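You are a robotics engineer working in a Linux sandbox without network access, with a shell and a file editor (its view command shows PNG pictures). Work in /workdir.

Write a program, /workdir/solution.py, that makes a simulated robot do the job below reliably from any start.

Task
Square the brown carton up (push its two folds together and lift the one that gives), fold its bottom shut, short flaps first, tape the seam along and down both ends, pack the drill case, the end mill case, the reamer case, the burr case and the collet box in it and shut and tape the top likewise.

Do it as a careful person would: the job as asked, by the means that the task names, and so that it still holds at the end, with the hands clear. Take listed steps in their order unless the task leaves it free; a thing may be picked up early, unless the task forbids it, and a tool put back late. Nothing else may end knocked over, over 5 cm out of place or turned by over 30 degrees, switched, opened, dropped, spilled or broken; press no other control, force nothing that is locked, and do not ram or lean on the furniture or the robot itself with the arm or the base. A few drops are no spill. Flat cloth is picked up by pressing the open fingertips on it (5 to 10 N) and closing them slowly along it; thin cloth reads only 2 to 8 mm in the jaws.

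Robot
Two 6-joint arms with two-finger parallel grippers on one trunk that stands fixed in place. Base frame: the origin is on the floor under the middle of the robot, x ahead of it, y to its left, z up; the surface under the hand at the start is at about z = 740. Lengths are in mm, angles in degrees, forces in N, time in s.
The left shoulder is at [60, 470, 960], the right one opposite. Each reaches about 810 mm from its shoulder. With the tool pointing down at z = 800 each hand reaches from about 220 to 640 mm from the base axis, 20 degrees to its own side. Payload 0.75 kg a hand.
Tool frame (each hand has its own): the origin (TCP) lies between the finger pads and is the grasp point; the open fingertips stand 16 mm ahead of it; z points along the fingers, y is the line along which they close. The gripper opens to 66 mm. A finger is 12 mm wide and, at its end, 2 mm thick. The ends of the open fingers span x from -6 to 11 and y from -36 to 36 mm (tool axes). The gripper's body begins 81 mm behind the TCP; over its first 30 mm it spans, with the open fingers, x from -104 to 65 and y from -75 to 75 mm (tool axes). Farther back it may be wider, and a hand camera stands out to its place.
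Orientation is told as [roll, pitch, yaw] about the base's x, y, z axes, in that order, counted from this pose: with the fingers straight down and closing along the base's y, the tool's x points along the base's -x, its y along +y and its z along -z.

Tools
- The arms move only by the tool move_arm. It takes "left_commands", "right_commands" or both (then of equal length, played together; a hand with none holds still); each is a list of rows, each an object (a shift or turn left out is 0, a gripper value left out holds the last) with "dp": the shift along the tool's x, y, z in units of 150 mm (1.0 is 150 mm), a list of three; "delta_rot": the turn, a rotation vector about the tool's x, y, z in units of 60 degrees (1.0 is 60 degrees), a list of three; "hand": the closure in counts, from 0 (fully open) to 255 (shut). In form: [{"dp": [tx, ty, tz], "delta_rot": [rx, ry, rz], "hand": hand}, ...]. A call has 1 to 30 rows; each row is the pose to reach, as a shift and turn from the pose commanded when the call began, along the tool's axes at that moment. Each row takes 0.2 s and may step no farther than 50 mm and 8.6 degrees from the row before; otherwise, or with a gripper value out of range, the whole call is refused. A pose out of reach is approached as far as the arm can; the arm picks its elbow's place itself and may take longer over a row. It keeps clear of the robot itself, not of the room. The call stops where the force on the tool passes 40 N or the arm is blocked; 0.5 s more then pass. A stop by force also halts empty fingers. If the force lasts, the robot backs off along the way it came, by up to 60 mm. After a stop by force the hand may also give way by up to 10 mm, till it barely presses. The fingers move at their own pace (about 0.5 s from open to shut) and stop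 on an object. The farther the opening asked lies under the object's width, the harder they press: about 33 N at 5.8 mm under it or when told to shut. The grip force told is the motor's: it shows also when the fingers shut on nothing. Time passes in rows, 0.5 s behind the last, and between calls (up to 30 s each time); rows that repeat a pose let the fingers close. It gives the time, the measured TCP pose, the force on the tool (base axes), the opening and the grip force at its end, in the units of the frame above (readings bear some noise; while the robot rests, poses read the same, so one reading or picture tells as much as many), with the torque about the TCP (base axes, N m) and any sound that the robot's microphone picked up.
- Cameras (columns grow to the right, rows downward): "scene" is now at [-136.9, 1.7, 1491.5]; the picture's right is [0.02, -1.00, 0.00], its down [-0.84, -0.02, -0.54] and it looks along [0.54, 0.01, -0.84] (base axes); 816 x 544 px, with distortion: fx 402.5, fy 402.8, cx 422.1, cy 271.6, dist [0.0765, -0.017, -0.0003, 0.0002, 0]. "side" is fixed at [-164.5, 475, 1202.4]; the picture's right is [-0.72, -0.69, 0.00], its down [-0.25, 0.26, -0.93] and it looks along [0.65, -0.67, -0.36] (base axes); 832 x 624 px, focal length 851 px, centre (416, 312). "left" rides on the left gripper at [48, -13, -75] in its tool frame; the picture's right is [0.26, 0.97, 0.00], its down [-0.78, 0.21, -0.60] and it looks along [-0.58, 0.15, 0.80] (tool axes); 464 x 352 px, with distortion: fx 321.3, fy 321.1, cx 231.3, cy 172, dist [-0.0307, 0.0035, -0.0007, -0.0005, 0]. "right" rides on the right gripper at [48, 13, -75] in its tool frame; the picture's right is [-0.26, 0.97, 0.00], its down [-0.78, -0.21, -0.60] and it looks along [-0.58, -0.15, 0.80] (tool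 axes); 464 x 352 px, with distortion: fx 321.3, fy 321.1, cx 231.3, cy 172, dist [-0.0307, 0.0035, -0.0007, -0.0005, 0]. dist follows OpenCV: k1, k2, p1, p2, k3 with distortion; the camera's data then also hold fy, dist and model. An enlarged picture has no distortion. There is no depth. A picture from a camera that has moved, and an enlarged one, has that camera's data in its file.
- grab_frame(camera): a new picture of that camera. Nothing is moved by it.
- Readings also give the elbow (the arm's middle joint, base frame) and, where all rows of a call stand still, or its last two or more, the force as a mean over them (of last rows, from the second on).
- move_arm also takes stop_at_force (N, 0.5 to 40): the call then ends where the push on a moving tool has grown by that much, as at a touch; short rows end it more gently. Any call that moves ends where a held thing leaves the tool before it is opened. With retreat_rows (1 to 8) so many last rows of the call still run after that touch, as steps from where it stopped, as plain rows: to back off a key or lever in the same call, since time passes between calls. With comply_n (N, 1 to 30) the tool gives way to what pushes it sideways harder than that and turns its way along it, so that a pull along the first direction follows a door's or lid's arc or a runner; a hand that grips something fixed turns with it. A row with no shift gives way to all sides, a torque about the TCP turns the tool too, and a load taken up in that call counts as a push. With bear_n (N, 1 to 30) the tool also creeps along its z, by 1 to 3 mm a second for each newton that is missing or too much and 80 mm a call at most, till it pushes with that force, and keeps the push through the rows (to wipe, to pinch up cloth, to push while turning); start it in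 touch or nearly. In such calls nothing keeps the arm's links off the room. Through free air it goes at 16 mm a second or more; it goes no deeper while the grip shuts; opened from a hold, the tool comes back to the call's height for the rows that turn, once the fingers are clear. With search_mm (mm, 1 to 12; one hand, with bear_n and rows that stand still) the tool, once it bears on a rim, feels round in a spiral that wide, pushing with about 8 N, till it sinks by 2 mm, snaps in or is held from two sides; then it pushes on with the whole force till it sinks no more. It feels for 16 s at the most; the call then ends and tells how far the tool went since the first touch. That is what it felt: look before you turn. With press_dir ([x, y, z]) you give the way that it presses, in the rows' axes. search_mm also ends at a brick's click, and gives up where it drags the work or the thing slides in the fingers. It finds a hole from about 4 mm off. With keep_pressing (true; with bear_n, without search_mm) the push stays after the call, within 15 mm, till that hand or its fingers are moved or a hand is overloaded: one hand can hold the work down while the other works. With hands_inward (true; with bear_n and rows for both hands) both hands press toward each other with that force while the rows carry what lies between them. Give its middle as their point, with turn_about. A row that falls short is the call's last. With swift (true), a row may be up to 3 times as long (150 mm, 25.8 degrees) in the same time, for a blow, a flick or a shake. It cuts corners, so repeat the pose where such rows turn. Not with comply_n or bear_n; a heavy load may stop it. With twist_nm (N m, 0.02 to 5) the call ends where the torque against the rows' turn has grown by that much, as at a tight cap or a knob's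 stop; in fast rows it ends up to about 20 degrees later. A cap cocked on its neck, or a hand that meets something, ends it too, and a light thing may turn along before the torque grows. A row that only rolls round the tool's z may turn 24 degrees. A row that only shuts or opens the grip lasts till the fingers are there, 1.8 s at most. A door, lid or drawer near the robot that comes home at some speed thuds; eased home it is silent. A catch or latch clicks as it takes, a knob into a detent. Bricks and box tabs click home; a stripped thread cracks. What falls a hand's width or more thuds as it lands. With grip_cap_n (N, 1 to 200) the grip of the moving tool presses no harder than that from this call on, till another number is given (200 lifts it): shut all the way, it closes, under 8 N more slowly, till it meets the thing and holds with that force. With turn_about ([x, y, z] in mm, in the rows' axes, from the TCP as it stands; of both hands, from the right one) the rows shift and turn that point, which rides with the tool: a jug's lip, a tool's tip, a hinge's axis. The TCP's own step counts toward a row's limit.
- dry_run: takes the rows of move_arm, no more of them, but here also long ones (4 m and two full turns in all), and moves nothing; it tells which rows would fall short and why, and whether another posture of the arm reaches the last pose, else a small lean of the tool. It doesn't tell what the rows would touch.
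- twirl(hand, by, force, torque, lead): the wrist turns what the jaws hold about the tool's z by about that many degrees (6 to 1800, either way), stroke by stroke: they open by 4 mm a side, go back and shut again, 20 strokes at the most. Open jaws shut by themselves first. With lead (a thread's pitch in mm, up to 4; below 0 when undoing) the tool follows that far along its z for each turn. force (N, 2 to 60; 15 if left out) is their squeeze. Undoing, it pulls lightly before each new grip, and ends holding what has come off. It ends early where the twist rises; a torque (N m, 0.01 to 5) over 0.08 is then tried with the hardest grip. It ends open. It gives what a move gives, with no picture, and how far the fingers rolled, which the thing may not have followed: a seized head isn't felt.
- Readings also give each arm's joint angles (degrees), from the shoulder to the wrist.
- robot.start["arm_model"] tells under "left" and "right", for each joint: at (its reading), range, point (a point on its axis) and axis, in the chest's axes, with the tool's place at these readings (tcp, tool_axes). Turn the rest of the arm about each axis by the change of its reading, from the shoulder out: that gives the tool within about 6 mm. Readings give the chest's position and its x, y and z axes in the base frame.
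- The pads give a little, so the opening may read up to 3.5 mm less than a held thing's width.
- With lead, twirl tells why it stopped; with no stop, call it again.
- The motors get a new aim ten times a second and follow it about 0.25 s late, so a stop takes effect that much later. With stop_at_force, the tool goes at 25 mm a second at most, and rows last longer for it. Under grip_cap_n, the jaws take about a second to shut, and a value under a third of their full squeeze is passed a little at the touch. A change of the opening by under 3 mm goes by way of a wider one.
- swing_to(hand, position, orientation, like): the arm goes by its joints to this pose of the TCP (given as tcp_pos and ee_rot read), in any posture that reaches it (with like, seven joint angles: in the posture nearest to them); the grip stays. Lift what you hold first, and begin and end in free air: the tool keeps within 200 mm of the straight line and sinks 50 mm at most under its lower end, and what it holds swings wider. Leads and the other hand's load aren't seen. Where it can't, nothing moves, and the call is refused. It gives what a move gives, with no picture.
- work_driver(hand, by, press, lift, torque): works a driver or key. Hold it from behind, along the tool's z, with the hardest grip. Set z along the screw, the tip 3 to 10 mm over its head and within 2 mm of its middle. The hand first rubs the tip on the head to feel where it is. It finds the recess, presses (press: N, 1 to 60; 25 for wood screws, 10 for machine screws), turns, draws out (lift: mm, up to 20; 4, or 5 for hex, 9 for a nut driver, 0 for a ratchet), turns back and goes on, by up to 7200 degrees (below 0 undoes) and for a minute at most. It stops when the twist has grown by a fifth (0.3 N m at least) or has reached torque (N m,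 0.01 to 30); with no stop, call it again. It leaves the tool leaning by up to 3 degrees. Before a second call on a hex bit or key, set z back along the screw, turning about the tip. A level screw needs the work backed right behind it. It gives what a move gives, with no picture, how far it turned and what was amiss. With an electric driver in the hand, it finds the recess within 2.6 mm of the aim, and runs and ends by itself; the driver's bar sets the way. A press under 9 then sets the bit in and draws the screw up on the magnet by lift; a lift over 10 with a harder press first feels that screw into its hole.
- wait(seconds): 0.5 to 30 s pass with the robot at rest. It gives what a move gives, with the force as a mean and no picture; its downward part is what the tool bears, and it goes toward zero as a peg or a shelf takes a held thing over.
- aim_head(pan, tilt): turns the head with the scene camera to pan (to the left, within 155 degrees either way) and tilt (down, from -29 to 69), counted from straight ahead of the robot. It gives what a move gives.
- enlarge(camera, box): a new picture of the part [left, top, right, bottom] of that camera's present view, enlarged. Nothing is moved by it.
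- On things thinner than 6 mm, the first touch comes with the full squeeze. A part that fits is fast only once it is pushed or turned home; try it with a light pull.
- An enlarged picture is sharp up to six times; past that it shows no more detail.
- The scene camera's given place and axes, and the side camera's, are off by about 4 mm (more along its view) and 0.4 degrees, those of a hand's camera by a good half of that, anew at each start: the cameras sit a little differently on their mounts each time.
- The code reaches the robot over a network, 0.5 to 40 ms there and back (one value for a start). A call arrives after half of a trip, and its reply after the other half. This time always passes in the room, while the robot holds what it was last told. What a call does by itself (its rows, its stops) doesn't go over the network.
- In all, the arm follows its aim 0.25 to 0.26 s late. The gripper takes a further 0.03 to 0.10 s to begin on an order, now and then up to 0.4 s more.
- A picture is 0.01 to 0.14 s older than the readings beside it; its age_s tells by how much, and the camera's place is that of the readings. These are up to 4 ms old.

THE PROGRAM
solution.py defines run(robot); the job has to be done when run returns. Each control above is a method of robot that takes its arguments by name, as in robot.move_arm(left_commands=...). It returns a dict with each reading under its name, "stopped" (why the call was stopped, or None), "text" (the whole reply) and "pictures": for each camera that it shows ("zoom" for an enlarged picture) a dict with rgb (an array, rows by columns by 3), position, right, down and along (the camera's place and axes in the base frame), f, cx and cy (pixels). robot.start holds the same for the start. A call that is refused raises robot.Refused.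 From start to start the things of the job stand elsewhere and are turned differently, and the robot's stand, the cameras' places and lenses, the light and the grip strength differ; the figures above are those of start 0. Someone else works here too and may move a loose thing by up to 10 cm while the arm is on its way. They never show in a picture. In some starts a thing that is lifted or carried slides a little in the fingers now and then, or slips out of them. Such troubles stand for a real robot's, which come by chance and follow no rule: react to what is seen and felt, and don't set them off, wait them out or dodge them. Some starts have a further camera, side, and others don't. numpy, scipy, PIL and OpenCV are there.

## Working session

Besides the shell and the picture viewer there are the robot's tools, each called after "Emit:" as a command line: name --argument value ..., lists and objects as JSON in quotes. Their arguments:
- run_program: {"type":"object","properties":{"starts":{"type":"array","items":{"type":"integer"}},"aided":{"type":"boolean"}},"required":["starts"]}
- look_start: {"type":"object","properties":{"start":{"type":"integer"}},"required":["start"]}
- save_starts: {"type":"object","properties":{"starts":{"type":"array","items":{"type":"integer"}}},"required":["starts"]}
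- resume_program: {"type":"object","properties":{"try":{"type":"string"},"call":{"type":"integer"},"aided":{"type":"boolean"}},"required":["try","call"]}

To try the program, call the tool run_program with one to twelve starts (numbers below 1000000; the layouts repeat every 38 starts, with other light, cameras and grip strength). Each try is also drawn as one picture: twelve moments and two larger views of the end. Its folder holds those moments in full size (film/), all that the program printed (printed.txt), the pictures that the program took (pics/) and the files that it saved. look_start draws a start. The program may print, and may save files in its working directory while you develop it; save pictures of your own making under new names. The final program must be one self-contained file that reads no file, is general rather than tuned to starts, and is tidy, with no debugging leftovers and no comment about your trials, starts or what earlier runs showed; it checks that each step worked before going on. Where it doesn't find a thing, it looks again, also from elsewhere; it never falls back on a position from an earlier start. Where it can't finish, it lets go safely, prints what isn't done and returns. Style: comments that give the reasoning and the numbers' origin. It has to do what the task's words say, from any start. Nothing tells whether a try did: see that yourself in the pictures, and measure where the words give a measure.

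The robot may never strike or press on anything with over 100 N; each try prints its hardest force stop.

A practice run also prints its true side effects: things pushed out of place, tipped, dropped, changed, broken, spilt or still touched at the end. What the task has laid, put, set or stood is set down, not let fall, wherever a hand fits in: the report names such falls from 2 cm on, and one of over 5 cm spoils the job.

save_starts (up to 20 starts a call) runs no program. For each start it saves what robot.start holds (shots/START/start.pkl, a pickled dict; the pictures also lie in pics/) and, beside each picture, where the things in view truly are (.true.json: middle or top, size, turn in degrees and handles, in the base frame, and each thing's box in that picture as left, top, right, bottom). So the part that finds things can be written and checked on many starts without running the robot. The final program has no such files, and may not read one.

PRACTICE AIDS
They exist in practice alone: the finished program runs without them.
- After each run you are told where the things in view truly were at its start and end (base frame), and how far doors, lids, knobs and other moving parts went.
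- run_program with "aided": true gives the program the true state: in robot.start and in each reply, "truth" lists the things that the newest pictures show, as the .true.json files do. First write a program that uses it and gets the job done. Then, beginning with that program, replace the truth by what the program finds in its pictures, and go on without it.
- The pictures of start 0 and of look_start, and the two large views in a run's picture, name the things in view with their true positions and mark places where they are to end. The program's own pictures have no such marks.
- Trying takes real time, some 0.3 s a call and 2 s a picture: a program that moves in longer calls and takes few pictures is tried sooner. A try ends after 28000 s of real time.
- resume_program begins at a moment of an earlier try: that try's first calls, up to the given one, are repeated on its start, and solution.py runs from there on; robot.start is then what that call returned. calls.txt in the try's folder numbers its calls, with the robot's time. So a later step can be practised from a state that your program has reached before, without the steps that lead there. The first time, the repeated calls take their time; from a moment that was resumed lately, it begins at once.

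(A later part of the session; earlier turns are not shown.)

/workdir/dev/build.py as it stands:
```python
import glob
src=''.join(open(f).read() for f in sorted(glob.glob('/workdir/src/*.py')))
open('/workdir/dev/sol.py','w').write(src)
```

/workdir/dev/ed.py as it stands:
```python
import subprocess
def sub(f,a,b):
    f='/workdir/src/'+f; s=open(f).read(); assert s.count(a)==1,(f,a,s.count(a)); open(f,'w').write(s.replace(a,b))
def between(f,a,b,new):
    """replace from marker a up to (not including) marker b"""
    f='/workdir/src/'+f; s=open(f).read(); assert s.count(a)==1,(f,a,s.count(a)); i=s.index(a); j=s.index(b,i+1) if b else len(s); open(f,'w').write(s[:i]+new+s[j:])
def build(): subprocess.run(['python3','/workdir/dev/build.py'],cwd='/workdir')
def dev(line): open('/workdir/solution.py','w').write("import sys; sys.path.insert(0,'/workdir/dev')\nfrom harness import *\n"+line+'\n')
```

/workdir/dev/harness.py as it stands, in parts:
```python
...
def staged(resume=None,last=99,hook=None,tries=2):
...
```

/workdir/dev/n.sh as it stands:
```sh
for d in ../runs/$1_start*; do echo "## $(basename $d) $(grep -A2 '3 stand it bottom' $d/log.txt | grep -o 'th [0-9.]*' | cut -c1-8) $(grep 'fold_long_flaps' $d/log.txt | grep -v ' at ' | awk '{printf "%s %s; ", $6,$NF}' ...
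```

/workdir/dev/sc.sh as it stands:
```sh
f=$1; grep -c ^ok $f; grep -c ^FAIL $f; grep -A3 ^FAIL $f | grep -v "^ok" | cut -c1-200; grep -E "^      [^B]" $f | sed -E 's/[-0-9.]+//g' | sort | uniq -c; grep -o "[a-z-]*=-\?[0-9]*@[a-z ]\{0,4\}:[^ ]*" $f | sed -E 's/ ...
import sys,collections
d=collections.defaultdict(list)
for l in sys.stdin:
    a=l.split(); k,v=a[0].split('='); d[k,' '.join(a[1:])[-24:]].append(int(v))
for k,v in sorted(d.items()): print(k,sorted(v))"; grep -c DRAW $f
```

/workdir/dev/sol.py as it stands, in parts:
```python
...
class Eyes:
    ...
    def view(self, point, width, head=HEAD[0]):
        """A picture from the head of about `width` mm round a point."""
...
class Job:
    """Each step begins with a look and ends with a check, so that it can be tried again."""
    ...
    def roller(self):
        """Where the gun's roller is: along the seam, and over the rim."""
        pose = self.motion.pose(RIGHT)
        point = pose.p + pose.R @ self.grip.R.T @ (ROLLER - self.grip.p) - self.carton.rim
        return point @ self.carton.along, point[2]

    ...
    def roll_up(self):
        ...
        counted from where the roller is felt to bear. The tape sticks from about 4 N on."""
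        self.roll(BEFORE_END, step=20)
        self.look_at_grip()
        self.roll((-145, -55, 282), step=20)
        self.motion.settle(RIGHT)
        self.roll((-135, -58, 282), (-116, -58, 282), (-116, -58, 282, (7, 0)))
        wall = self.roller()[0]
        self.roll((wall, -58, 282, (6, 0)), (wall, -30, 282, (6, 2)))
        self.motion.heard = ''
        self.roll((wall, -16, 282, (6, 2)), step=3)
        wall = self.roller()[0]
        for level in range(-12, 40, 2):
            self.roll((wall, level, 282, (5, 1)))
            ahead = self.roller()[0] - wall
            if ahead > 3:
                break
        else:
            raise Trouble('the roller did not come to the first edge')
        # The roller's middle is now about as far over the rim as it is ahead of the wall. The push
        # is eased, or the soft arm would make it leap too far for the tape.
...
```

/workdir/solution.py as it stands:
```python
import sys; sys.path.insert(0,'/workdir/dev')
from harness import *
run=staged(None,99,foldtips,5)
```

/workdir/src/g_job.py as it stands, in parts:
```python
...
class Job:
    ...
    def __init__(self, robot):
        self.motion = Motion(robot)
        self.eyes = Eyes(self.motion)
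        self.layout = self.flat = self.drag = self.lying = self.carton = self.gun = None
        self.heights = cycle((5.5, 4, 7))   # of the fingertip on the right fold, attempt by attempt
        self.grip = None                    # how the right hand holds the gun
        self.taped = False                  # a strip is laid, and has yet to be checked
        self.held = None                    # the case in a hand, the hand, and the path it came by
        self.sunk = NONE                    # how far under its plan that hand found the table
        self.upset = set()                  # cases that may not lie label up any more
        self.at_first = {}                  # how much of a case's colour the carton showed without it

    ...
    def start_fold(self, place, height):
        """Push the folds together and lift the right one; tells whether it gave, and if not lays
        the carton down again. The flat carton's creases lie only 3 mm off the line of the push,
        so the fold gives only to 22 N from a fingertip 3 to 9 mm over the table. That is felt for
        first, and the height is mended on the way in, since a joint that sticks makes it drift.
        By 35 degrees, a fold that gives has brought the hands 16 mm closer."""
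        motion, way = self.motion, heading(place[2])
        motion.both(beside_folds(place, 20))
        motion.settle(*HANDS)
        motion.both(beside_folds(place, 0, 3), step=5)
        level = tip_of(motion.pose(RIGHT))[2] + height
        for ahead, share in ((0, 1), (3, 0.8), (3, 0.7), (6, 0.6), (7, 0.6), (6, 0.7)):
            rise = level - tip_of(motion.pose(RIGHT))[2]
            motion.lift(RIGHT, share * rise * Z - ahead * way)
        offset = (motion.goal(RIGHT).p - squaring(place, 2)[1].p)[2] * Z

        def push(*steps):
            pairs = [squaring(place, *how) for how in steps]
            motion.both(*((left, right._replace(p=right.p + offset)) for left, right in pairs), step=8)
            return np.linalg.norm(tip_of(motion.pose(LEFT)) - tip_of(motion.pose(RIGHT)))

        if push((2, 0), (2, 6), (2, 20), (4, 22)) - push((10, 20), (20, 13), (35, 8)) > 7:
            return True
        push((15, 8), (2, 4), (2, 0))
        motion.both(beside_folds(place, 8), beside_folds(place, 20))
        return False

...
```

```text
truly, at the start (base frame, mm): brown carton middle [433.0, -295.0, 742.0], turned -98.0 degrees; drill case middle [343.0, -20.0, 751.0], turned -21.0 degrees; brown carton inside top [391.0, -289.0, 818.0], turned -98.0 degrees; end mill case middle [351.0, 104.0, 752.0], turned -65.0 degrees; reamer case middle [366.0, -99.0, 753.0], turned 10.0 degrees; burr case middle [487.0, -29.0, 750.0], turned 33.0 degrees; collet box middle [534.0, 110.0, 764.0], turned -96.0 degrees; brown carton left wall middle [436.0, -270.0, 748.0], turned to 2.0 degrees (shut 90.0, open 0.0); brown carton left bottom flap middle [355.0, -258.0, 748.0], turned to 0.0 degrees (shut 90.0, open 0.0); brown carton front bottom flap middle [347.0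, -283.0, 742.0], turned to 0.0 degrees (shut 90.0, open 0.0); brown carton back wall middle [411.0, -443.0, 751.0], turned to 178.0 degrees (shut 90.0, open 0.0); brown carton back bottom flap middle [326.0, -431.0, 751.0], turned to 0.0 degrees (shut 90.0, open 0.0); brown carton left top flap middle [518.0, -282.0, 748.0], turned to 0.0 degrees (shut 90.0, open 0.0); brown carton front top flap middle [518.0, -307.0, 742.0], turned to 0.0 degrees (shut 90.0, open 0.0); brown carton right wall middle [408.0, -468.0, 744.0], turned to 2.0 degrees (shut 90.0, open 0.0); brown carton right bottom flap middle [326.0, -457.0, 744.0], turned to -0.0 degrees (shut 90.0, open 0.0)
truly, at the end (base frame, mm): brown carton middle [458.0, -37.0, 790.0], turned -38.0 degrees; drill case middle [464.0, -126.0, 758.0], turned 52.0 degrees; brown carton inside top [411.0, -97.0, 748.0], turned -38.0 degrees; end mill case middle [357.0, -51.0, 759.0], turned 60.0 degrees; reamer case middle [425.0, -98.0, 756.0], turned -129.0 degrees; burr case middle [399.0, -124.0, 780.0], turned -135.0 degrees; collet box middle [420.0, -49.0, 777.0], turned -126.0 degrees; brown carton back top flap middle [385.0, -126.0, 838.0], turned to 90.4 degrees (shut 90.0, open 0.0); brown carton right top flap middle [460.0, -135.0, 832.0], turned to 93.3 degrees (shut 90.0, open 0.0); brown carton back wall middle [361.0, -156.0, 790.0], turned to 89.2 degrees (shut 90.0, open 0.0); blue tape gun middle [407.0, -681.0, 769.0], turned 10.0 degrees; brown carton right wall middle [490.0, -159.0, 790.0], turned to 90.8 degrees (shut 90.0, open 0.0)
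truly, parts that move: brown carton left wall turns from 90 (shut) to 0 (open) degrees: 2 at the start, 2 to 96.9 on the way, 90.8 at the end; brown carton left bottom flap turns from 90 (shut) to 0 (open) degrees: 0 at the start, 0 to 160.9 on the way, 89.7 at the end; brown carton front bottom flap turns from 90 (shut) to 0 (open) degrees: 0 at the start, 0 to 90.5 on the way, 90 at the end; brown carton back wall turns from 90 (shut) to 0 (open) degrees: 178 at the start, 83.1 to 178 on the way, 89.2 at the end; brown carton back bottom flap turns from 90 (shut) to 0 (open) degrees: 0 at the start, 0 to 90.5 on the way, 90 at the end; brown carton left top flap turns from 90 (shut) to 0 (open) degrees: 0 at the start, 0 to 145.1 on the way, 123.8 at the end; brown carton front top flap turns from 90 (shut) to 0 (open) degrees: 0 at the start, -120.7 to 90.5 on the way, 90.5 at the end; brown carton right wall turns from 90 (shut) to 0 (open) degrees: 2 at the start, 2 to 96.9 on the way, 90.8 at the end

start 184: the program ran to its end; ended at 1259 s after 623 calls; force stops 0; side effects: none; picture: runs/125_start184/film.png
truly, at the start (base frame, mm): brown carton middle [456.0, -259.0, 742.0], turned -106.0 degrees; drill case middle [329.0, -58.0, 751.0], turned -77.0 degrees; brown carton inside top [416.0, -248.0, 818.0], turned -106.0 degrees; end mill case middle [413.0, 179.0, 752.0], turned 83.0 degrees; reamer case middle [626.0, -161.0, 753.0], turned -66.0 degrees; burr case middle [564.0, 140.0, 750.0], turned -120.0 degrees; collet box middle [546.0, -20.0, 764.0], turned 43.0 degrees; brown carton back bottom flap middle [332.0, -380.0, 751.0], turned to 0.0 degrees (shut 90.0, open 0.0); brown carton back wall middle [415.0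, -404.0, 751.0], turned to 178.0 degrees (shut 90.0, open 0.0); brown carton right bottom flap middle [329.0, -405.0, 744.0], turned to -0.0 degrees (shut 90.0, open 0.0); brown carton front bottom flap middle [373.0, -236.0, 742.0], turned to 0.0 degrees (shut 90.0, open 0.0); brown carton left bottom flap middle [384.0, -213.0, 748.0], turned to 0.0 degrees (shut 90.0, open 0.0); brown carton left wall middle [463.0, -235.0, 748.0], turned to 2.0 degrees (shut 90.0, open 0.0); brown carton back top flap middle [498.0, -427.0, 751.0], turned to 0.0 degrees (shut 90.0, open 0.0); brown carton front top flap middle [539.0, -283.0, 742.0], turned to 0.0 degrees (shut 90.0, open 0.0); brown carton left top flap middle [542.0, -258.0, 748.0], turned to 0.0 degrees (shut 90.0, open 0.0)
truly, at the end (base frame, mm): brown carton middle [453.0, -39.0, 790.0], turned -41.0 degrees; drill case middle [449.0, -134.0, 758.0], turned 49.0 degrees; brown carton inside top [403.0, -97.0, 748.0], turned -41.0 degrees; end mill case middle [362.0, -58.0, 759.0], turned -131.0 degrees; reamer case middle [413.0, -95.0, 756.0], turned 48.0 degrees; burr case middle [384.0, -121.0, 779.0], turned 50.0 degrees; collet box middle [434.0, -62.0, 793.0], turned -132.0 degrees; brown carton back top flap middle [382.0, -131.0, 838.0], turned to 90.1 degrees (shut 90.0, open 0.0); brown carton right top flap middle [452.0, -142.0, 834.0], turned to 90.1 degrees (shut 90.0, open 0.0); blue tape gun middle [542.0, -591.0, 769.0], turned 21.0 degrees; brown carton back wall middle [357.0, -159.0, 790.0], turned to 92.5 degrees (shut 90.0, open 0.0); brown carton right wall middle [482.0, -166.0, 790.0], turned to 87.5 degrees (shut 90.0, open 0.0)
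truly, parts that move: brown carton back bottom flap turns from 90 (shut) to 0 (open) degrees: 0 at the start, -1.5 to 90.4 on the way, 90 at the end; brown carton back wall turns from 90 (shut) to 0 (open) degrees: 178 at the start, 83 to 178 on the way, 92.5 at the end; brown carton right bottom flap turns from 90 (shut) to 0 (open) degrees: -0 at the start, -0 to 162.3 on the way, 89.7 at the end; brown carton front bottom flap turns from 90 (shut) to 0 (open) degrees: 0 at the start, -0.1 to 90.4 on the way, 90 at the end; brown carton left bottom flap turns from 90 (shut) to 0 (open) degrees: 0 at the start, 0 to 160.8 on the way, 89.7 at the end; brown carton left wall turns from 90 (shut) to 0 (open) degrees: 2 at the start, 2 to 97 on the way, 87.5 at the end; brown carton back top flap turns from 90 (shut) to 0 (open) degrees: 0 at the start, -125.1 to 90.3 on the way, 90.1 at the end; brown carton front top flap turns from 90 (shut) to 0 (open) degrees: 0 at the start, -119 to 90.3 on the way, 90.3 at the end

start 185: the program ran to its end; ended at 1373 s after 713 calls; force stops 0; side effects: none; picture: runs/125_start185/film.png
truly, at the start (base frame, mm): brown carton middle [350.0, -165.0, 742.0], turned -72.0 degrees; drill case middle [524.0, 59.0, 751.0], turned -10.0 degrees; brown carton inside top [310.0, -178.0, 818.0], turned -72.0 degrees; end mill case middle [353.0, 167.0, 752.0], turned -166.0 degrees; reamer case middle [464.0, 309.0, 753.0], turned -147.0 degrees; burr case middle [465.0, 164.0, 750.0], turned -108.0 degrees; collet box middle [617.0, 144.0, 764.0], turned -49.0 degrees; brown carton left wall middle [343.0, -141.0, 748.0], turned to 2.0 degrees (shut 90.0, open 0.0); brown carton left bottom flap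 middle [264.0, -166.0, 748.0], turned to 0.0 degrees (shut 90.0, open 0.0); brown carton front bottom flap middle [268.0, -192.0, 742.0], turned to 0.0 degrees (shut 90.0, open 0.0); brown carton left top flap middle [421.0, -116.0, 748.0], turned to 0.0 degrees (shut 90.0, open 0.0); brown carton front top flap middle [432.0, -139.0, 742.0], turned to 0.0 degrees (shut 90.0, open 0.0); brown carton back wall middle [396.0, -308.0, 751.0], turned to 178.0 degrees (shut 90.0, open 0.0); brown carton back bottom flap middle [314.0, -334.0, 751.0], turned to 0.0 degrees (shut 90.0, open 0.0); brown carton back top flap middle [478.0, -281.0, 751.0], turned to 0.0 degrees (shut 90.0, open 0.0); brown carton right wall middle [404.0, -332.0, 744.0], turned to 2.0 degrees (shut 90.0, open 0.0)
truly, at the end (base frame, mm): brown carton middle [451.0, -41.0, 790.0], turned -40.0 degrees; drill case middle [451.0, -128.0, 758.0], turned 51.0 degrees; brown carton inside top [402.0, -100.0, 748.0], turned -40.0 degrees; end mill case middle [366.0, -59.0, 759.0], turned 52.0 degrees; reamer case middle [403.0, -97.0, 756.0], turned -128.0 degrees; burr case middle [392.0, -115.0, 779.0], turned 52.0 degrees; collet box middle [435.0, -62.0, 793.0], turned -40.0 degrees; blue tape gun middle [499.0, -510.0, 769.0], turned 17.0 degrees; brown carton back top flap middle [382.0, -134.0, 838.0], turned to 89.9 degrees (shut 90.0, open 0.0); brown carton right top flap middle [453.0, -144.0, 834.0], turned to 90.1 degrees (shut 90.0, open 0.0); brown carton back wall middle [358.0, -163.0, 790.0], turned to 92.3 degrees (shut 90.0, open 0.0); brown carton right wall middle [483.0, -167.0, 790.0], turned to 87.7 degrees (shut 90.0, open 0.0)
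truly, parts that move: brown carton left wall turns from 90 (shut) to 0 (open) degrees: 2 at the start, 2 to 119.5 on the way, 87.7 at the end; brown carton left bottom flap turns from 90 (shut) to 0 (open) degrees: 0 at the start, 0 to 163.3 on the way, 89.7 at the end; brown carton front bottom flap turns from 90 (shut) to 0 (open) degrees: 0 at the start, -0.6 to 90.5 on the way, 90 at the end; brown carton left top flap turns from 90 (shut) to 0 (open) degrees: 0 at the start, 0 to 145.2 on the way, 90 at the end; brown carton front top flap turns from 90 (shut) to 0 (open) degrees: 0 at the start, -127.2 to 90.4 on the way, 90.3 at the end; brown carton back wall turns from 90 (shut) to 0 (open) degrees: 178 at the start, 60.5 to 178 on the way, 92.3 at the end; brown carton back bottom flap turns from 90 (shut) to 0 (open) degrees: 0 at the start, -1.4 to 90.4 on the way, 90 at the end; brown carton back top flap turns from 90 (shut) to 0 (open) degrees: 0 at the start, -128.5 to 90.4 on the way, 89.9 at the end
```

```bash
cd /workdir/dev; bash n.sh 125; grep -h FOLDTIPS ../runs/125_*/log.txt; bash sc.sh simc4.txt
```

```text
## 125_start175 th 88.3 -34.0 m15; -39.0 m18;  == [632] 12 fold and tape its top t=1317 cpu=134 h
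## 125_start176 th 89.0 -34.0 m8; -39.0 m18; -39.0 m18; -39.0 m18; -39.0 m18; -39.0 m18; -39.0 m18;  == [1600] 12 fold and tape its top t=2782 cpu=181 
  [585] strip whole False
  [635] strip whole False
  [682] strip whole False
  at seal:2397 > tape:2362
Trying to fold and tape its top: the tape did not run in one piece.
  [782] strip whole False
  [831] strip whole False
  [881] strip whole False
  at seal:2397 > tape:2362
Trying to fold and tape its top: the tape did not run in one piece.
  [982] strip whole False
  [1031] strip whole False
  [1079] strip whole False
  at seal:2397 > tape:2362
Trying to fold and tape its top: the tape did not run in one piece.
  [1181] strip whole False
  [1229] strip whole False
  [1280] strip whole False
  at seal:2397 > tape:2362
Trying to fold and tape its top: the tape did not run in one piece.
  [1381] strip whole False
  [1430] strip whole False
  [1479] strip whole False
  at seal:2397 > tape:2362
Trying to fold and tape its top: the tape did not run in one piece.
## 125_start177 th 84.5 -32.0 m10; -40.0 m18;  == [668] 12 fold and tape its top t=1404 cpu=145 h
  at clear_table:1980 > improve:1964 > f:101 > pick:1893 > move:383
Trying to make room: stopped in row 6 (left hand): the held thing left the tool; the commanded pose is now the measured one.
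  at pack:2002 > f:101 > pick:1887
Trying to pack the end mill case: the fingers came down on something, not beside the end mill case.
## 125_start178 th 89.1 -36.0 m15; -40.0 m18; -40.0 m18;  == [911] 12 fold and tape its top t=1701 cpu=141 h
  [605] strip whole False
  [653] strip whole False
  [700] strip whole False
  at seal:2397 > tape:2362
Trying to fold and tape its top: the tape did not run in one piece.
  [799] strip whole False
  [846] strip whole False
## 125_start179 th 88.5 -33.0 m17; -39.0 m18;  == [629] 12 fold and tape its top t=1314 cpu=136 h
  at clear_table:1980 > improve:1964 > f:101 > pick:1891 > check_held:1899
Trying to make room: the reamer case is not squarely in the jaws (0.1 mm).
## 125_start180 th 88.6 -32.0 m13; -39.0 m19;  == [698] 12 fold and tape its top t=1448 cpu=148 h
  at clear_table:1980 > improve:1964 > f:101 > pick:1887
Trying to make room: the fingers came down on something, not beside the drill case.
  [209] fold gave False 5.5
  at square_up:2095
Trying to square the carton up: the fold did not give.
  [231] fold gave False 4
  at square_up:2095
Trying to square the carton up: the fold did not give.
## 125_start181 th 89.2 -33.0 m15; -40.0 m19;  == [668] 12 fold and tape its top t=1371 cpu=125 h
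  [172] fold gave False 5.5
  at square_up:2095
Trying to square the carton up: the fold did not give.
  [194] fold gave False 4
  at square_up:2095
Trying to square the carton up: the fold did not give.
## 125_start183 th 89.5 -33.0 m18; -38.0 m18;  == [698] 12 fold and tape its top t=1477 cpu=169 h
  at clear_table:1980 > improve:1966 > carry:1905 > glide:438 > send:356
Trying to make room: stopped in row 5 (left hand): the held thing left the tool; the commanded pose is now the measured one.
  at clear_table:1980 > improve:1964 > f:101 > pick:1891 > check_held:1899
Trying to make room: the collet box is not squarely in the jaws (0.0 mm).
  at pack:2007 > lower:1913 > move:383 > follow:380 > send:356
Trying to pack the collet box: stopped in row 10 (left hand): the held thing left the tool; the commanded pose is now the measured one.
  at seal:2394 > f:101 > fold_short_flaps:2152
Trying to fold and tape its top: a short flap did not go down inside.
## 125_start184 th 87.6 -36.0 m20; -41.0 m18;  == [623] 12 fold and tape its top t=1258 cpu=122 h
## 125_start185 th 88.6 -34.0 m10; -40.0 m18;  == [713] 12 fold and tape its top t=1373 cpu=125 h
  [599] strip whole False
  [649] strip whole False
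## 125_start229 th 88.3 -37.0 m21; -39.0 m18;  == [675] 12 fold and tape its top t=1379 cpu=146 h
  at clear_table:1980 > improve:1964 > f:101 > pick:1891 > check_held:1899
Trying to make room: the reamer case is not squarely in the jaws (0.1 mm).
  [154] DRAWN left [653.   80.9 766. ] [590.8  62.2 766. ]
  [161] DRAWN right [606.5  -6.5 766. ] [543.8 -23.6 766. ]
  at pack:2002 > f:101 > pick:1893 > move:383 > follow:380
Trying to pack the collet box: stopped in row 9 (left hand): the held thing left the tool; the commanded pose is now the measured one.
## 125_start248 th 87.1 -35.0 m19; -38.0 m18;  == [636] 12 fold and tape its top t=1301 cpu=142 h
  at clear_table:1980 > improve:1964 > f:101 > pick:1891 > check_held:1899
Trying to make room: the burr case is not squarely in the jaws (0.0 mm).
  [391] NOTE heard: thud stopped in row 15 (left hand): the held thing left the tool; the commanded pose is now the measured 
  at pack:2006 > carry:1905 > glide:438 > send:356 > act:301
Trying to pack the end mill case: stopped in row 15 (left hand): the held thing left the tool; the commanded pose is now the measured one.
== [392] TROUBLE t=814 cpu=97 heard heard: thud
  FOLDTIPS [ 406.2 -252.2  -90.5] [ 2.3  3.9  8.5  8.4  8.1  8.7  8.  12.6 89.2]
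  FOLDTIPS [ 410.9 -184.4  -94.8] [ 4.7  4.8  8.7  9.8 11.2 11.7 11.7 14.2 91.6]
  FOLDTIPS [ 409.  -252.4  -91.1] [ 3.1  3.2  6.4  8.1  9.8  9.   8.4 14.7 90.8]
  FOLDTIPS [ 412.4 -155.7  -91. ] [ 3.1  3.3  4.2  6.5  9.2  9.8  9.9 16.3 92. ]
  FOLDTIPS [ 409.7 -177.1  -87.1] [ 0.7  4.7  5.9  6.6  6.7  7.3  7.7 12.9 86.9]
  FOLDTIPS [ 410.1 -253.5  -88.5] [ 1.7  2.4  5.7  6.9  8.1  8.4  7.3 12.5 88.3  8.3 17.4]
  FOLDTIPS [ 412.5 -237.4  -88.8] [ 1.9  2.4  4.7  6.2  6.9  6.4  5.9 11.1 85.8  7.  19.4]
  FOLDTIPS [ 405.6 -250.7  -91.5] [ 2.1  7.7  8.3 10.1 10.2  9.7 10.2 12.7 89.5]
  FOLDTIPS [ 412.3 -259.   -91.3] [ 1.1  3.6  5.4  6.6  6.8  7.6  6.9 13.  89.7  9.5 19. ]
  FOLDTIPS [ 417.8 -243.   -91.2] [ 1.4  1.9  5.5  6.   6.   6.3  5.7 11.3 86.1  6.5 19.7]
  FOLDTIPS [ 406.7 -252.6  -90.7] [ 1.3  2.6  8.5  8.4  9.8  8.5  8.1 13.7 90. ]
  FOLDTIPS [ 407.  -254.5  -93.5] [ 0.2  2.3  6.   5.8  4.9  5.7  6.2 12.4 87.6]
  FOLDTIPS [ 406.8 -254.4  -91.3] [ 0.9  4.1  7.3  7.4  7.   6.6  6.6 11.2 87.5]
  FOLDTIPS [ 386.8 -237.6  -92.5] [ 2.8  6.4  7.4  8.4  8.6  8.2  8.7 12.5 90. ]
  FOLDTIPS [ 416.6 -133.8  -88.1] [ 1.9  2.1  5.6  7.4  8.3  9.1 10.  12.3 89.4]
  FOLDTIPS [ 414.1 -130.   -86.3] [ 1.5  2.6  6.6  6.7  9.   9.4  8.1 10.2 86.8]
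30
0
('case-carton', '997>improve1964>pick1893') [-2, -2, -2]
('case-carton', 'pack2002>pick1893') [0]
('hand-carton', '980>improve1964>pick1884') [-3, -2]
('hand-carton', '997>improve1964>pick1884') [-2]
('hand-carton', '997>improve1964>pick1889') [-2, -2]
('hand-carton', 'pack2002>pick1884') [-2, -1]
('hand-case', 'pack2002>pick1884') [-1]
('hand-fixed', '980>improve1964>pick1884') [-5, 0]
1
```

```bash
cd /workdir/dev; python3 - <<'EOF'
from ed import *
sub('g_job.py',"cycle((5.5, 4, 7))   #","cycle((7.5, 9, 6.5))  #")
sub('g_job.py',"from a fingertip 3 to 9 mm over the table. That is felt for","from a fingertip 6 to 10 mm over the table. That is felt for")
build()
EOF
sed -n '545,550p' ../runs/125_start176/calls.txt | cut -c1-300; for r in 176 178 185 184; do echo $r; grep -n "^== \[[0-9]*\] \(4\|11\|12\|TROU\)\|whole\|grip" ../runs/125_start$r/log.txt | head -9 | cut -c1-150; done; cat hv.py
```

```text
545 1114.8 s move_arm
546 1115.5 s move_arm
547 1116.2 s move_arm
548 1117.0 s move_arm
549 1117.7 s move_arm
550 1118.4 s move_arm
176
21:  [241] grip [-53.6 -17.5  -6.8] 52
22:  [282] strip whole True
24:== [303] 4 fold and tape its bottom t=618 cpu=62 heard eard: ripheard: ripheard: ripheard: ripheard: ripheard: snap
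51:== [459] 11 pack the collet box t=894 cpu=96 heard 
55:  [539] grip [-54.  -17.5  -7.6] 52
58:  [585] strip whole False
60:  [589] grip [-58.1 -17.5  -7.6] 52
63:  [635] strip whole False
65:  [639] grip [-60.8 -17.5  -7.4] 52
178
21:  [241] grip [-56.6 -17.5  -4.6] 53
22:  [283] strip whole True
24:== [304] 4 fold and tape its bottom t=621 cpu=62 heard eard: ripheard: ripheard: ripheard: ripheard: ripheard: snap
52:== [479] 11 pack the collet box t=937 cpu=102 heard 
56:  [557] grip [-56.7 -17.5  -5.8] 53
59:  [605] strip whole False
61:  [609] grip [-61.5 -17.5  -5.8] 54
64:  [653] strip whole False
66:  [657] grip [-66.9 -17.5  -6. ] 57
185
22:  [255] grip [-56.9 -17.5  -3.8] 53
23:  [297] strip whole True
25:== [318] 4 fold and tape its bottom t=648 cpu=68 heard eard: ripheard: ripheard: ripheard: ripheard: ripheard: snap
52:== [470] 11 pack the collet box t=908 cpu=100 heard 
57:  [550] grip [-58.2 -17.5  -4.7] 53
60:  [599] strip whole False
62:  [603] grip [-61.3 -17.5  -4.4] 54
65:  [649] strip whole False
67:  [653] grip [-64.4 -17.5  -4.2] 54
184
23:  [262] grip [-59.7 -17.5  -2.7] 55
24:  [303] strip whole True
26:== [324] 4 fold and tape its bottom t=653 cpu=66 heard eard: ripheard: ripheard: ripheard: ripheard: ripheard: snap
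50:== [481] 11 pack the collet box t=934 cpu=98 heard 
54:  [559] grip [-58.  -17.5  -4.2] 55
57:  [602] strip whole True
59:== [623] 12 fold and tape its top t=1258 cpu=122 heard ard: ripheard: ripheard: ripheard: rip, snap, ripheard: snap
"""hv.py RUN...: the tape checks' pictures"""
from tv import *
ims=[]
for d in sorted(sum((glob.glob(f'/workdir/runs/{a}*') for a in sys.argv[1:]),[])):
    from PIL import Image
    F=sorted(glob.glob(d+'/pics/*_zoom.json'),key=lambda f:int(f.split('/')[-1].split('_')[0])); J=[json.load(open(f)) for f in F]
    pos=[np.array(j['position']) for j in J]
    idx=[i for i,p in enumerate(pos) if p[0]>300 and p[2]<1150 and -400<p[1]<-150 and abs(np.array(J[i]['along'])@heading(138)-.0)>0 and np.array(J[i]['along'])@heading(130)>.4]
    idx=[i for i in idx if np.linalg.norm(pos[i][:2]-vec(520,-240))<90][-2:]
    for i in idx:
        for k in (i-1,i):
            im=np.array(Image.open(F[k][:-4]+'png').convert('RGB')); im=cv2.resize(im,(360,260),interpolation=cv2.INTER_AREA); cv2.putText(im,d.split('start')[-1]+':'+F[k].split('/')[-1][:4],(4,18),0,.6,(255,0,255),2); ims.append(im)
sheet(ims,4)
```

```bash
cd /workdir/dev; python3 hv.py 125_start176 125_start178 125_start185 125_start184
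```

```text
(no output)
```

View /workdir/view/s.png

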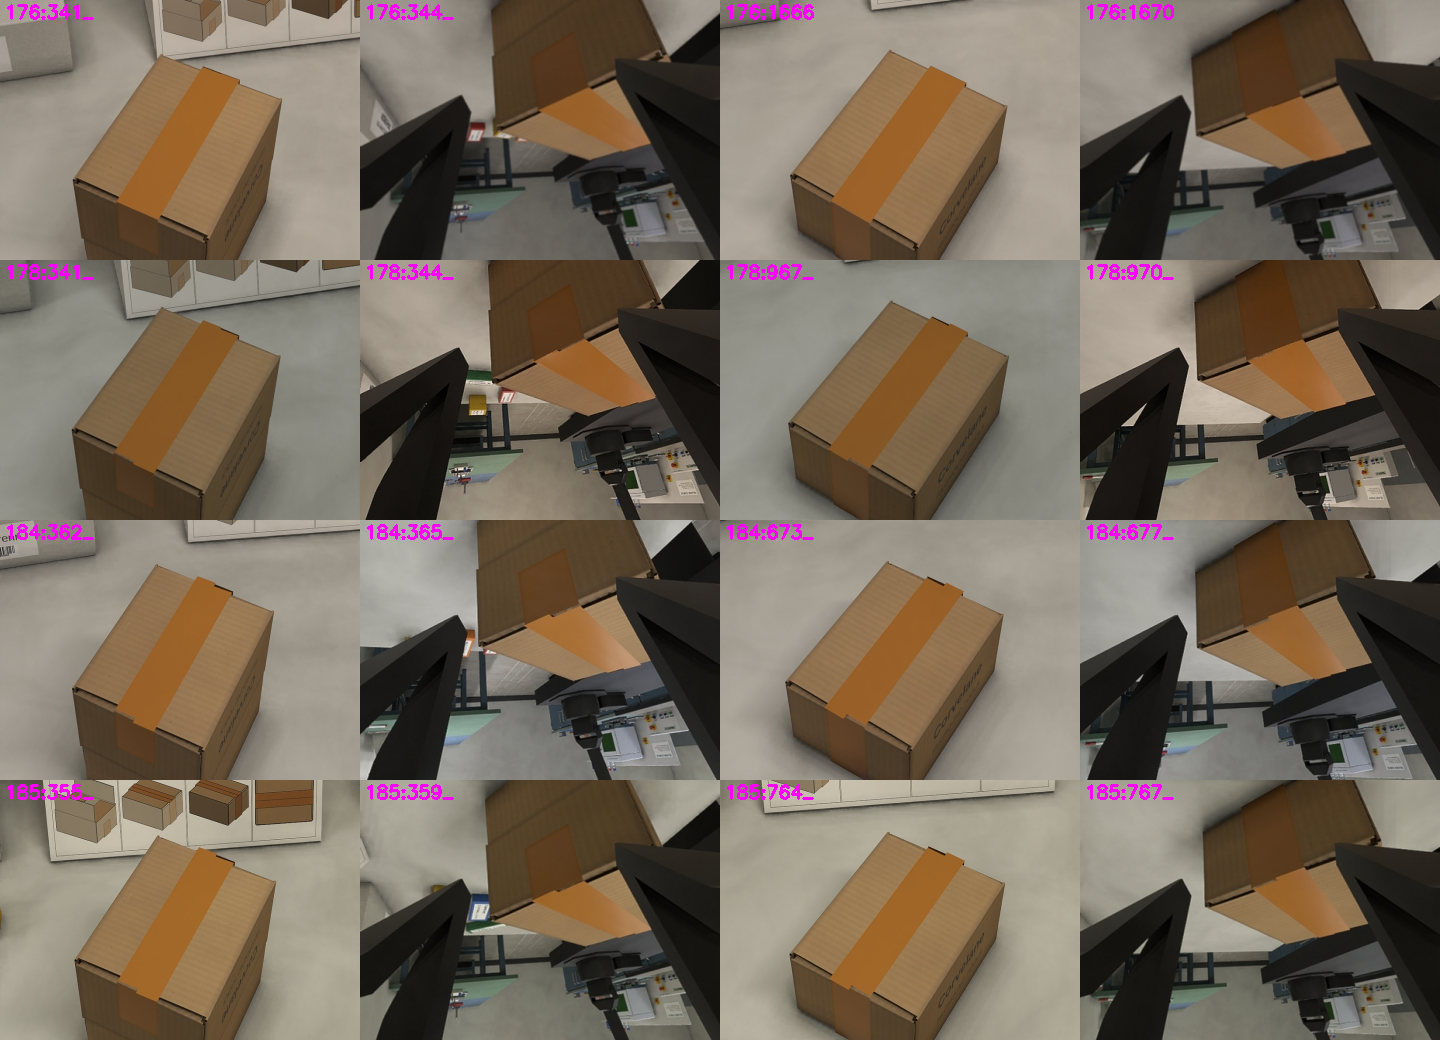

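```bash
cd /workdir/dev; cat >> harness.py <<'EOF'
def gl3(spy,job,strips=2):
    """no extra calls: the rolls round each snap"""
    roll=getattr(Job.roll,'plain',Job.roll)
    def f(self,*way,**k):
        h=self.motion.heard; self.motion.heard=''; a=np.array(self.roller()); roll(self,*way,**k); hd=self.motion.heard; self.motion.heard=h+hd; w=way[-1]
        print(f'    [{spy.n}] ROLL',np.array([*w[:3],*(w[3] if len(w)>3 else ())],float).round().astype(int),np.array(self.roller()),hd.replace('heard:',''))
    f.plain=roll; Job.roll=f
    cut=Job.cut_tape; n=[0]
    def c(self):
        cut(self); n[0]+=1
        if strips: self.eyes.view(self.carton.rim,400)
        if n[0]==strips: raise Enough
    Job.cut_tape=c
EOF
python3 - <<'EOF'
from ed import *
dev("run=staged('125_start176/ck11.pkl',12,gl3,0)")
EOF
```

```text
(no output)
```

Emit:
resume_program --try "runs/125_start176" --call 459 --aided true

```text
start 176: the program ran to its end; ended at 1252 s after 181 calls; force stops 0; side effects: pk carton front top is still touched; pk gun is still touched; picture: runs/126_start176/film.png
truly, at the start (base frame, mm): brown carton middle [379.0, -126.0, 742.0], turned -75.0 degrees; drill case middle [471.0, 42.0, 751.0], turned 5.0 degrees; brown carton inside top [338.0, -137.0, 818.0], turned -75.0 degrees; end mill case middle [327.0, 98.0, 752.0], turned 176.0 degrees; reamer case middle [579.0, 182.0, 753.0], turned -52.0 degrees; burr case middle [572.0, 24.0, 750.0], turned -93.0 degrees; collet box middle [444.0, 195.0, 764.0], turned 63.0 degrees; brown carton left bottom flap middle [293.0, -123.0, 748.0], turned to 0.0 degrees (shut 90.0, open 0.0); brown carton left wall middle [372.0, -101.0, 748.0], turned to 2.0 degrees (shut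 90.0, open 0.0); brown carton front bottom flap middle [296.0, -148.0, 742.0], turned to 0.0 degrees (shut 90.0, open 0.0); brown carton left top flap middle [452.0, -80.0, 748.0], turned to 0.0 degrees (shut 90.0, open 0.0); brown carton front top flap middle [462.0, -103.0, 742.0], turned to 0.0 degrees (shut 90.0, open 0.0); brown carton back bottom flap middle [335.0, -293.0, 751.0], turned to 0.0 degrees (shut 90.0, open 0.0); brown carton back wall middle [418.0, -270.0, 751.0], turned to 178.0 degrees (shut 90.0, open 0.0); brown carton right bottom flap middle [345.0, -316.0, 744.0], turned to -0.0 degrees (shut 90.0, open 0.0); brown carton right wall middle [425.0, -295.0, 744.0], turned to 2.0 degrees (shut 90.0, open 0.0)
truly, at the end (base frame, mm): brown carton middle [444.0, -49.0, 790.0], turned -40.0 degrees; drill case middle [442.0, -138.0, 758.0], turned -134.0 degrees; brown carton inside top [395.0, -108.0, 748.0], turned -40.0 degrees; end mill case middle [357.0, -64.0, 759.0], turned 55.0 degrees; reamer case middle [398.0, -101.0, 756.0], turned -130.0 degrees; burr case middle [380.0, -123.0, 779.0], turned -127.0 degrees; collet box middle [427.0, -69.0, 793.0], turned 51.0 degrees; brown carton front top flap middle [420.0, -78.0, 837.0], turned to 90.6 degrees (shut 90.0, open 0.0); blue tape gun middle [550.0, -235.0, 990.0], turned 145.0 degrees; brown carton left top flap middle [346.0, -67.0, 831.0], turned to 94.6 degrees (shut 90.0, open 0.0); brown carton right top flap middle [444.0, -149.0, 831.0], turned to 94.6 degrees (shut 90.0, open 0.0); brown carton back top flap middle [370.0, -138.0, 838.0], turned to 90.3 degrees (shut 90.0, open 0.0); brown carton front bottom flap middle [420.0, -78.0, 742.0], turned to 90.0 degrees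 (shut 90.0, open 0.0); brown carton left wall middle [317.0, -43.0, 790.0], turned to 89.9 degrees (shut 90.0, open 0.0); brown carton left bottom flap middle [346.0, -68.0, 745.0], turned to 89.7 degrees (shut 90.0, open 0.0); brown carton right wall middle [473.0, -173.0, 790.0], turned to 89.9 degrees (shut 90.0, open 0.0)
truly, parts that move: brown carton left bottom flap turns from 90 (shut) to 0 (open) degrees: 0 at the start, 0 to 163.1 on the way, 89.7 at the end; brown carton left wall turns from 90 (shut) to 0 (open) degrees: 2 at the start, 2 to 98.1 on the way, 89.9 at the end; brown carton front bottom flap turns from 90 (shut) to 0 (open) degrees: 0 at the start, -0.5 to 91.2 on the way, 90 at the end; brown carton left top flap turns from 90 (shut) to 0 (open) degrees: 0 at the start, 0 to 145.2 on the way, 94.6 at the end; brown carton front top flap turns from 90 (shut) to 0 (open) degrees: 0 at the start, -129.7 to 90.8 on the way, 90.6 at the end; brown carton back bottom flap turns from 90 (shut) to 0 (open) degrees: 0 at the start, -1.5 to 91.1 on the way, 90 at the end; brown carton back wall turns from 90 (shut) to 0 (open) degrees: 178 at the start, 81.9 to 178 on the way, 90 at the end; brown carton right bottom flap turns from 90 (shut) to 0 (open) degrees: -0 at the start, -0 to 163.7 on the way, 89.7 at the end
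```

```bash
cd /workdir/dev; sed 's/  */ /g;s/ROLL//' ../runs/126_start176/log.txt | cut -c1-140 | head -112
```

```text
 [494] fold_short_flaps [442.0, -55.0, 790.0] -40.0 90 btf=-71.5 bw=90 rtf=89.9 rw=90 m18
 [525] fold_long_flaps [444.0, -50.0, 790.0] -40.0 90 bbf=90 btf=90.8 bw=90 fbf=90 ftf=90.8 lbf=89.7 ltf=97.5 lw=90 rtf=97.6 m18
 [538]  [-160 15 282] [-156.8 23.9] 
 [539] grip [-54.6 -17.5 -7.5] 52
 [540]  [-145 -55 282] [-139.8 -44.9] 
 [542]  [-116 -58 282 7 0] [-103.4 -67.8] rip
 [543]  [-103 -30 282 6 2] [-94. -37.1] rip
 [544] NOTE heard: snap, rip None
 [544]  [-103 -16 282 6 2] [-93.3 -22.7] snap, rip
 [545]  [-93 -12 282 5 1] [-92.3 -20.3] 
 [546]  [-93 -10 282 5 1] [-92.3 -18.2] 
 [547]  [-93 -8 282 5 1] [-92.6 -16.1] 
 [548]  [-93 -6 282 5 1] [-92.4 -15. ] 
 [549]  [-93 -4 282 5 1] [-92.4 -14.4] 
 [550]  [-93 -2 282 5 1] [-92.2 -12.8] 
 [551]  [-93 0 282 5 1] [-92.7 -9.6] 
 [552]  [-93 2 282 5 1] [-92.2 -8.7] 
 [553]  [-93 4 282 5 1] [-92.7 -6.1] rip
 [554]  [-93 6 282 5 1] [-92.4 -3.8] 
 [555]  [-93 8 282 5 1] [-92.5 -2. ] 
 [556]  [-93 10 282 5 1] [-92.3 0.2] 
 [557]  [-93 12 282 5 1] [-92.1 2.5] 
 [558]  [-93 14 282 5 1] [-92.4 4.1] 
 [559]  [-93 16 282 5 1] [-92.4 6.3] 
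 [560]  [-93 18 282 5 1] [-92.5 8.2] 
 [561]  [-93 20 282 5 1] [-88.3 16.9] rip
 [562]  [-93 20 282 2 1] [-85.2 19.8] 
 [563]  [-78 27 279 3 -7] [-65.4 18.7] rip
 [564]  [-20 19 276 3 -7] [-8.6 17.3] rip, rip
 [568]  [ 20 18 262 3 -7] [27.8 16.6] rip, rip
 [569]  [ 40 17 240 3 -7] [44.5 14.5] rip
 [570]  [ 55 14 222 3 -7] [61.8 9.6] rip
 [571]  [ 65 10 208 3 -7] [72.5 5.6] 
 [572]  [ 69 9 208 3 -8] [76.1 4.4] 
 [573]  [ 73 9 208 3 -8] [80.5 3.5] rip
 [574]  [ 77 9 208 3 -8] [83.9 2.3] 
 [575]  [ 81 9 208 3 -8] [89.1 2.4] 
 [576]  [ 85 9 208 3 -8] [92.3 2.3] 
 [577]  [ 89 9 208 3 -8] [96.5 2.3] rip
 [578]  [ 93 9 208 3 -8] [99.5 2. ] 
 [579]  [ 97 9 208 3 -8] [104.1 1.8] 
 [580]  [101 9 208 3 -8] [107.5 1.7] 
 [581]  [105 9 208 3 -8] [119. -1.] 
 [582]  [109 9 208 3 -8] [126.6 -15. ] 
 [583]  [109 5 208 3 -8] [126.7 -18.9] 
 [584]  [127 -19 208 -7 0] [114.3 -13.9] 
 [585]  [114 -19 208 -7 0] [107.1 -19.9] rip
 [586] NOTE heard: snap, rip None
 [586]  [107 -48 208 -7 -2] [105.9 -47.6] snap, rip
 [586] strip whole False
 [587]  [151 -43 250] [142.6 -50.7] 
 [588] NOTE heard: snap None
 [588]  [-120 32 280] [-125.8 29.3] snap
 [590]  [-160 15 282] [-165.2 13.2] 
 [591] grip [-58.2 -17.5 -7.4] 52
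 [592]  [-145 -55 282] [-146.6 -56.6] 
 [594]  [-116 -58 282 7 0] [-101.5 -65.7] rip
 [595] NOTE heard: rip, snap, rip None
 [595]  [-102 -30 282 6 2] [-91.9 -35.7] rip, snap, rip
 [596]  [-102 -16 282 6 2] [-92.1 -21. ] rip
 [597]  [-92 -12 282 5 1] [-92.1 -18.3] 
 [598]  [-92 -10 282 5 1] [-91.8 -17.2] 
 [599]  [-92 -8 282 5 1] [-91.6 -15.2] 
 [600]  [-92 -6 282 5 1] [-91.6 -15.2] 
 [601]  [-92 -4 282 5 1] [-91.9 -13.5] 
 [602]  [-92 -2 282 5 1] [-91.6 -10.7] 
 [603]  [-92 0 282 5 1] [-91.8 -9. ] 
 [604]  [-92 2 282 5 1] [-91.3 -6. ] rip
 [605]  [-92 4 282 5 1] [-91.8 -4.1] 
 [606]  [-92 6 282 5 1] [-91.6 -1.5] 
 [607]  [-92 8 282 5 1] [-91.7 -0.2] 
 [608]  [-92 10 282 5 1] [-91.5 0.4] 
 [609]  [-92 12 282 5 1] [-91.3 2.4] 
 [610]  [-92 14 282 5 1] [-91.4 5.7] 
 [611]  [-92 16 282 5 1] [-90.8 6.5] 
 [612]  [-92 18 282 5 1] [-90.5 10.9] 
 [613]  [-92 20 282 5 1] [-82.5 20.2] rip
 [614]  [-92 20 282 2 1] [-84.3 19.9] 
 [615]  [-77 22 279 3 -7] [-92.5 -0.8] rip
 [616]  [-77 27 279 3 -7] [-64.5 19.8] rip, rip
 [617]  [-20 20 276 3 -7] [-7.7 18. ] rip, rip
 [618]  [ 20 18 262 3 -7] [28.2 17.3] rip, rip
 [619]  [ 40 17 240 3 -7] [45.1 14.8] rip
 [620]  [ 55 15 222 3 -7] [62. 8.8] 
 [621]  [ 65 9 208 3 -7] [72.1 4.6] rip
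 [622]  [ 69 8 208 3 -8] [75. 2.3] 
 [623]  [ 73 8 208 3 -8] [79. 1.2] 
 [624]  [ 77 8 208 3 -8] [83.9 1.1] rip
 [625]  [ 81 8 208 3 -8] [87.6 0.8] 
 [626]  [ 85 8 208 3 -8] [92.4 0.1] 
 [627]  [ 89 8 208 3 -8] [96.4 0.8] 
 [628]  [ 93 8 208 3 -8] [100.7 0. ] rip
 [629]  [ 97 8 208 3 -8] [103.1 0.3] 
 [630]  [101 8 208 3 -8] [108.7 -0. ] 
 [631]  [105 8 208 3 -8] [112.7 0. ] 
 [632]  [109 8 208 3 -8] [128.6 -16.1] 
 [633]  [109 4 208 3 -8] [128.1 -19.6] 
 [634]  [128 -20 208 -7 0] [113.9 -16.3] 
 [635]  [114 -20 208 -7 0] [107.2 -22.4] rip
 [636] NOTE heard: snap, rip None
 [636]  [107 -49 208 -7 -2] [106.3 -48.9] snap, rip
 [636] strip whole True
 [637]  [151 -44 250] [142.8 -52.7] 
 [638] NOTE heard: snap None
 [638]  [-120 32 280] [-124.9 29.1] snap
== [640] FAILED t=1252 cpu=19 heard ripheard: ripheard: ripheard: ripheard: snap, ripheard: snap
 [444.0, -49.0, 790.0] -40.0 90 btf=90.3 fbf=90 ftf=90.6 lbf=89.7 ltf=94.6 lw=89.9 rtf=94.6 rw=89.9
 true [ 394.9 -108.1 789.9] yaw -39.8 up [ 0. -0. 1.] th 89.9 | seen [ 403.3 -105. 141.1 0.3 838. 90. 90. 90. 90. ]
```

```bash
cd /workdir/dev; python3 - <<'EOF'
from ed import *
sub('g_job.py','''        self.motion.heard = ''
        self.roll((wall, -16, 282, (6, 2)), step=3)
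''','''        self.roll((wall, -16, 282, (6, 2)), step=3)
        self.motion.heard = ''              # the other seam's strip ends some 15 mm lower
''')
sub('g_job.py',"cycle((7.5, 9, 6.5))  # of the fingertip on the right fold, attempt by attempt","cycle((7.5, 9, 6.5))     # of the fingertip on the right fold, attempt by attempt")
build()
import ast,re,collections
s=open('sol.py').read(); t=ast.parse(s)
names=collections.Counter(re.findall(r'[A-Za-z_]\w*',s))
defs=[n.name for n in ast.walk(t) if isinstance(n,(ast.FunctionDef,ast.ClassDef))]+[x.id for n in t.body if isinstance(n,ast.Assign) for x in ast.walk(n.targets[0]) if isinstance(x,ast.Name)]+[a.asname or a.name for n in t.body if isinstance(n,(ast.Import,ast.ImportFrom)) for a in n.names]
print('unused',[d for d in defs if names[d]<2])
print('long',[i for i,l in enumerate(s.split('\n'),1) if len(l)>120])
EOF
grep -n -i "trial\|\bstarts\?\b.*#\|#.*\bstarts\?\b\|earlier run\|debug\|truth\|open(\|pickle\|print(" sol.py | cut -c1-170; python3 -m pyflakes sol.py 2>&1 | head -5; python3 -c "import sol"; mkdir -p ../bak/127; cp ../src/*.py ../bak/127/; cp sol.py ../solution.py; cp sol.py ../bak/127/solution.py
```

```text
unused []
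long []
129:# The arms' model. Lengths and ranges are those of robot.start['arm_model']; the right arm is the
1479:def footprint(name, place, beside=0):
1650:        return self.room[name][self.table.cells(footprint(name, place))].min() - 12
1653:        return min(clearance(footprint(name, place, self.FINGER), self.obstacles(name)),
1654:                   clearance(footprint(name, place), self.others(name, self.FINGER)))
1742:        return best_drawing(options, footprint(name, self.cases[name]), self.obstacles(name))
1749:                            footprint(name, place), self.obstacles(name))
2509:                print(f'Trying to {words}: {trouble}.')
2515:                    print(f'Withdrawing: {trouble}.')
2534:    print('Not done: ' + '; '.join(step[0] for step in steps) + '.' if steps else 'The carton is packed and sealed.')
python3.13: No module named pyflakes
```

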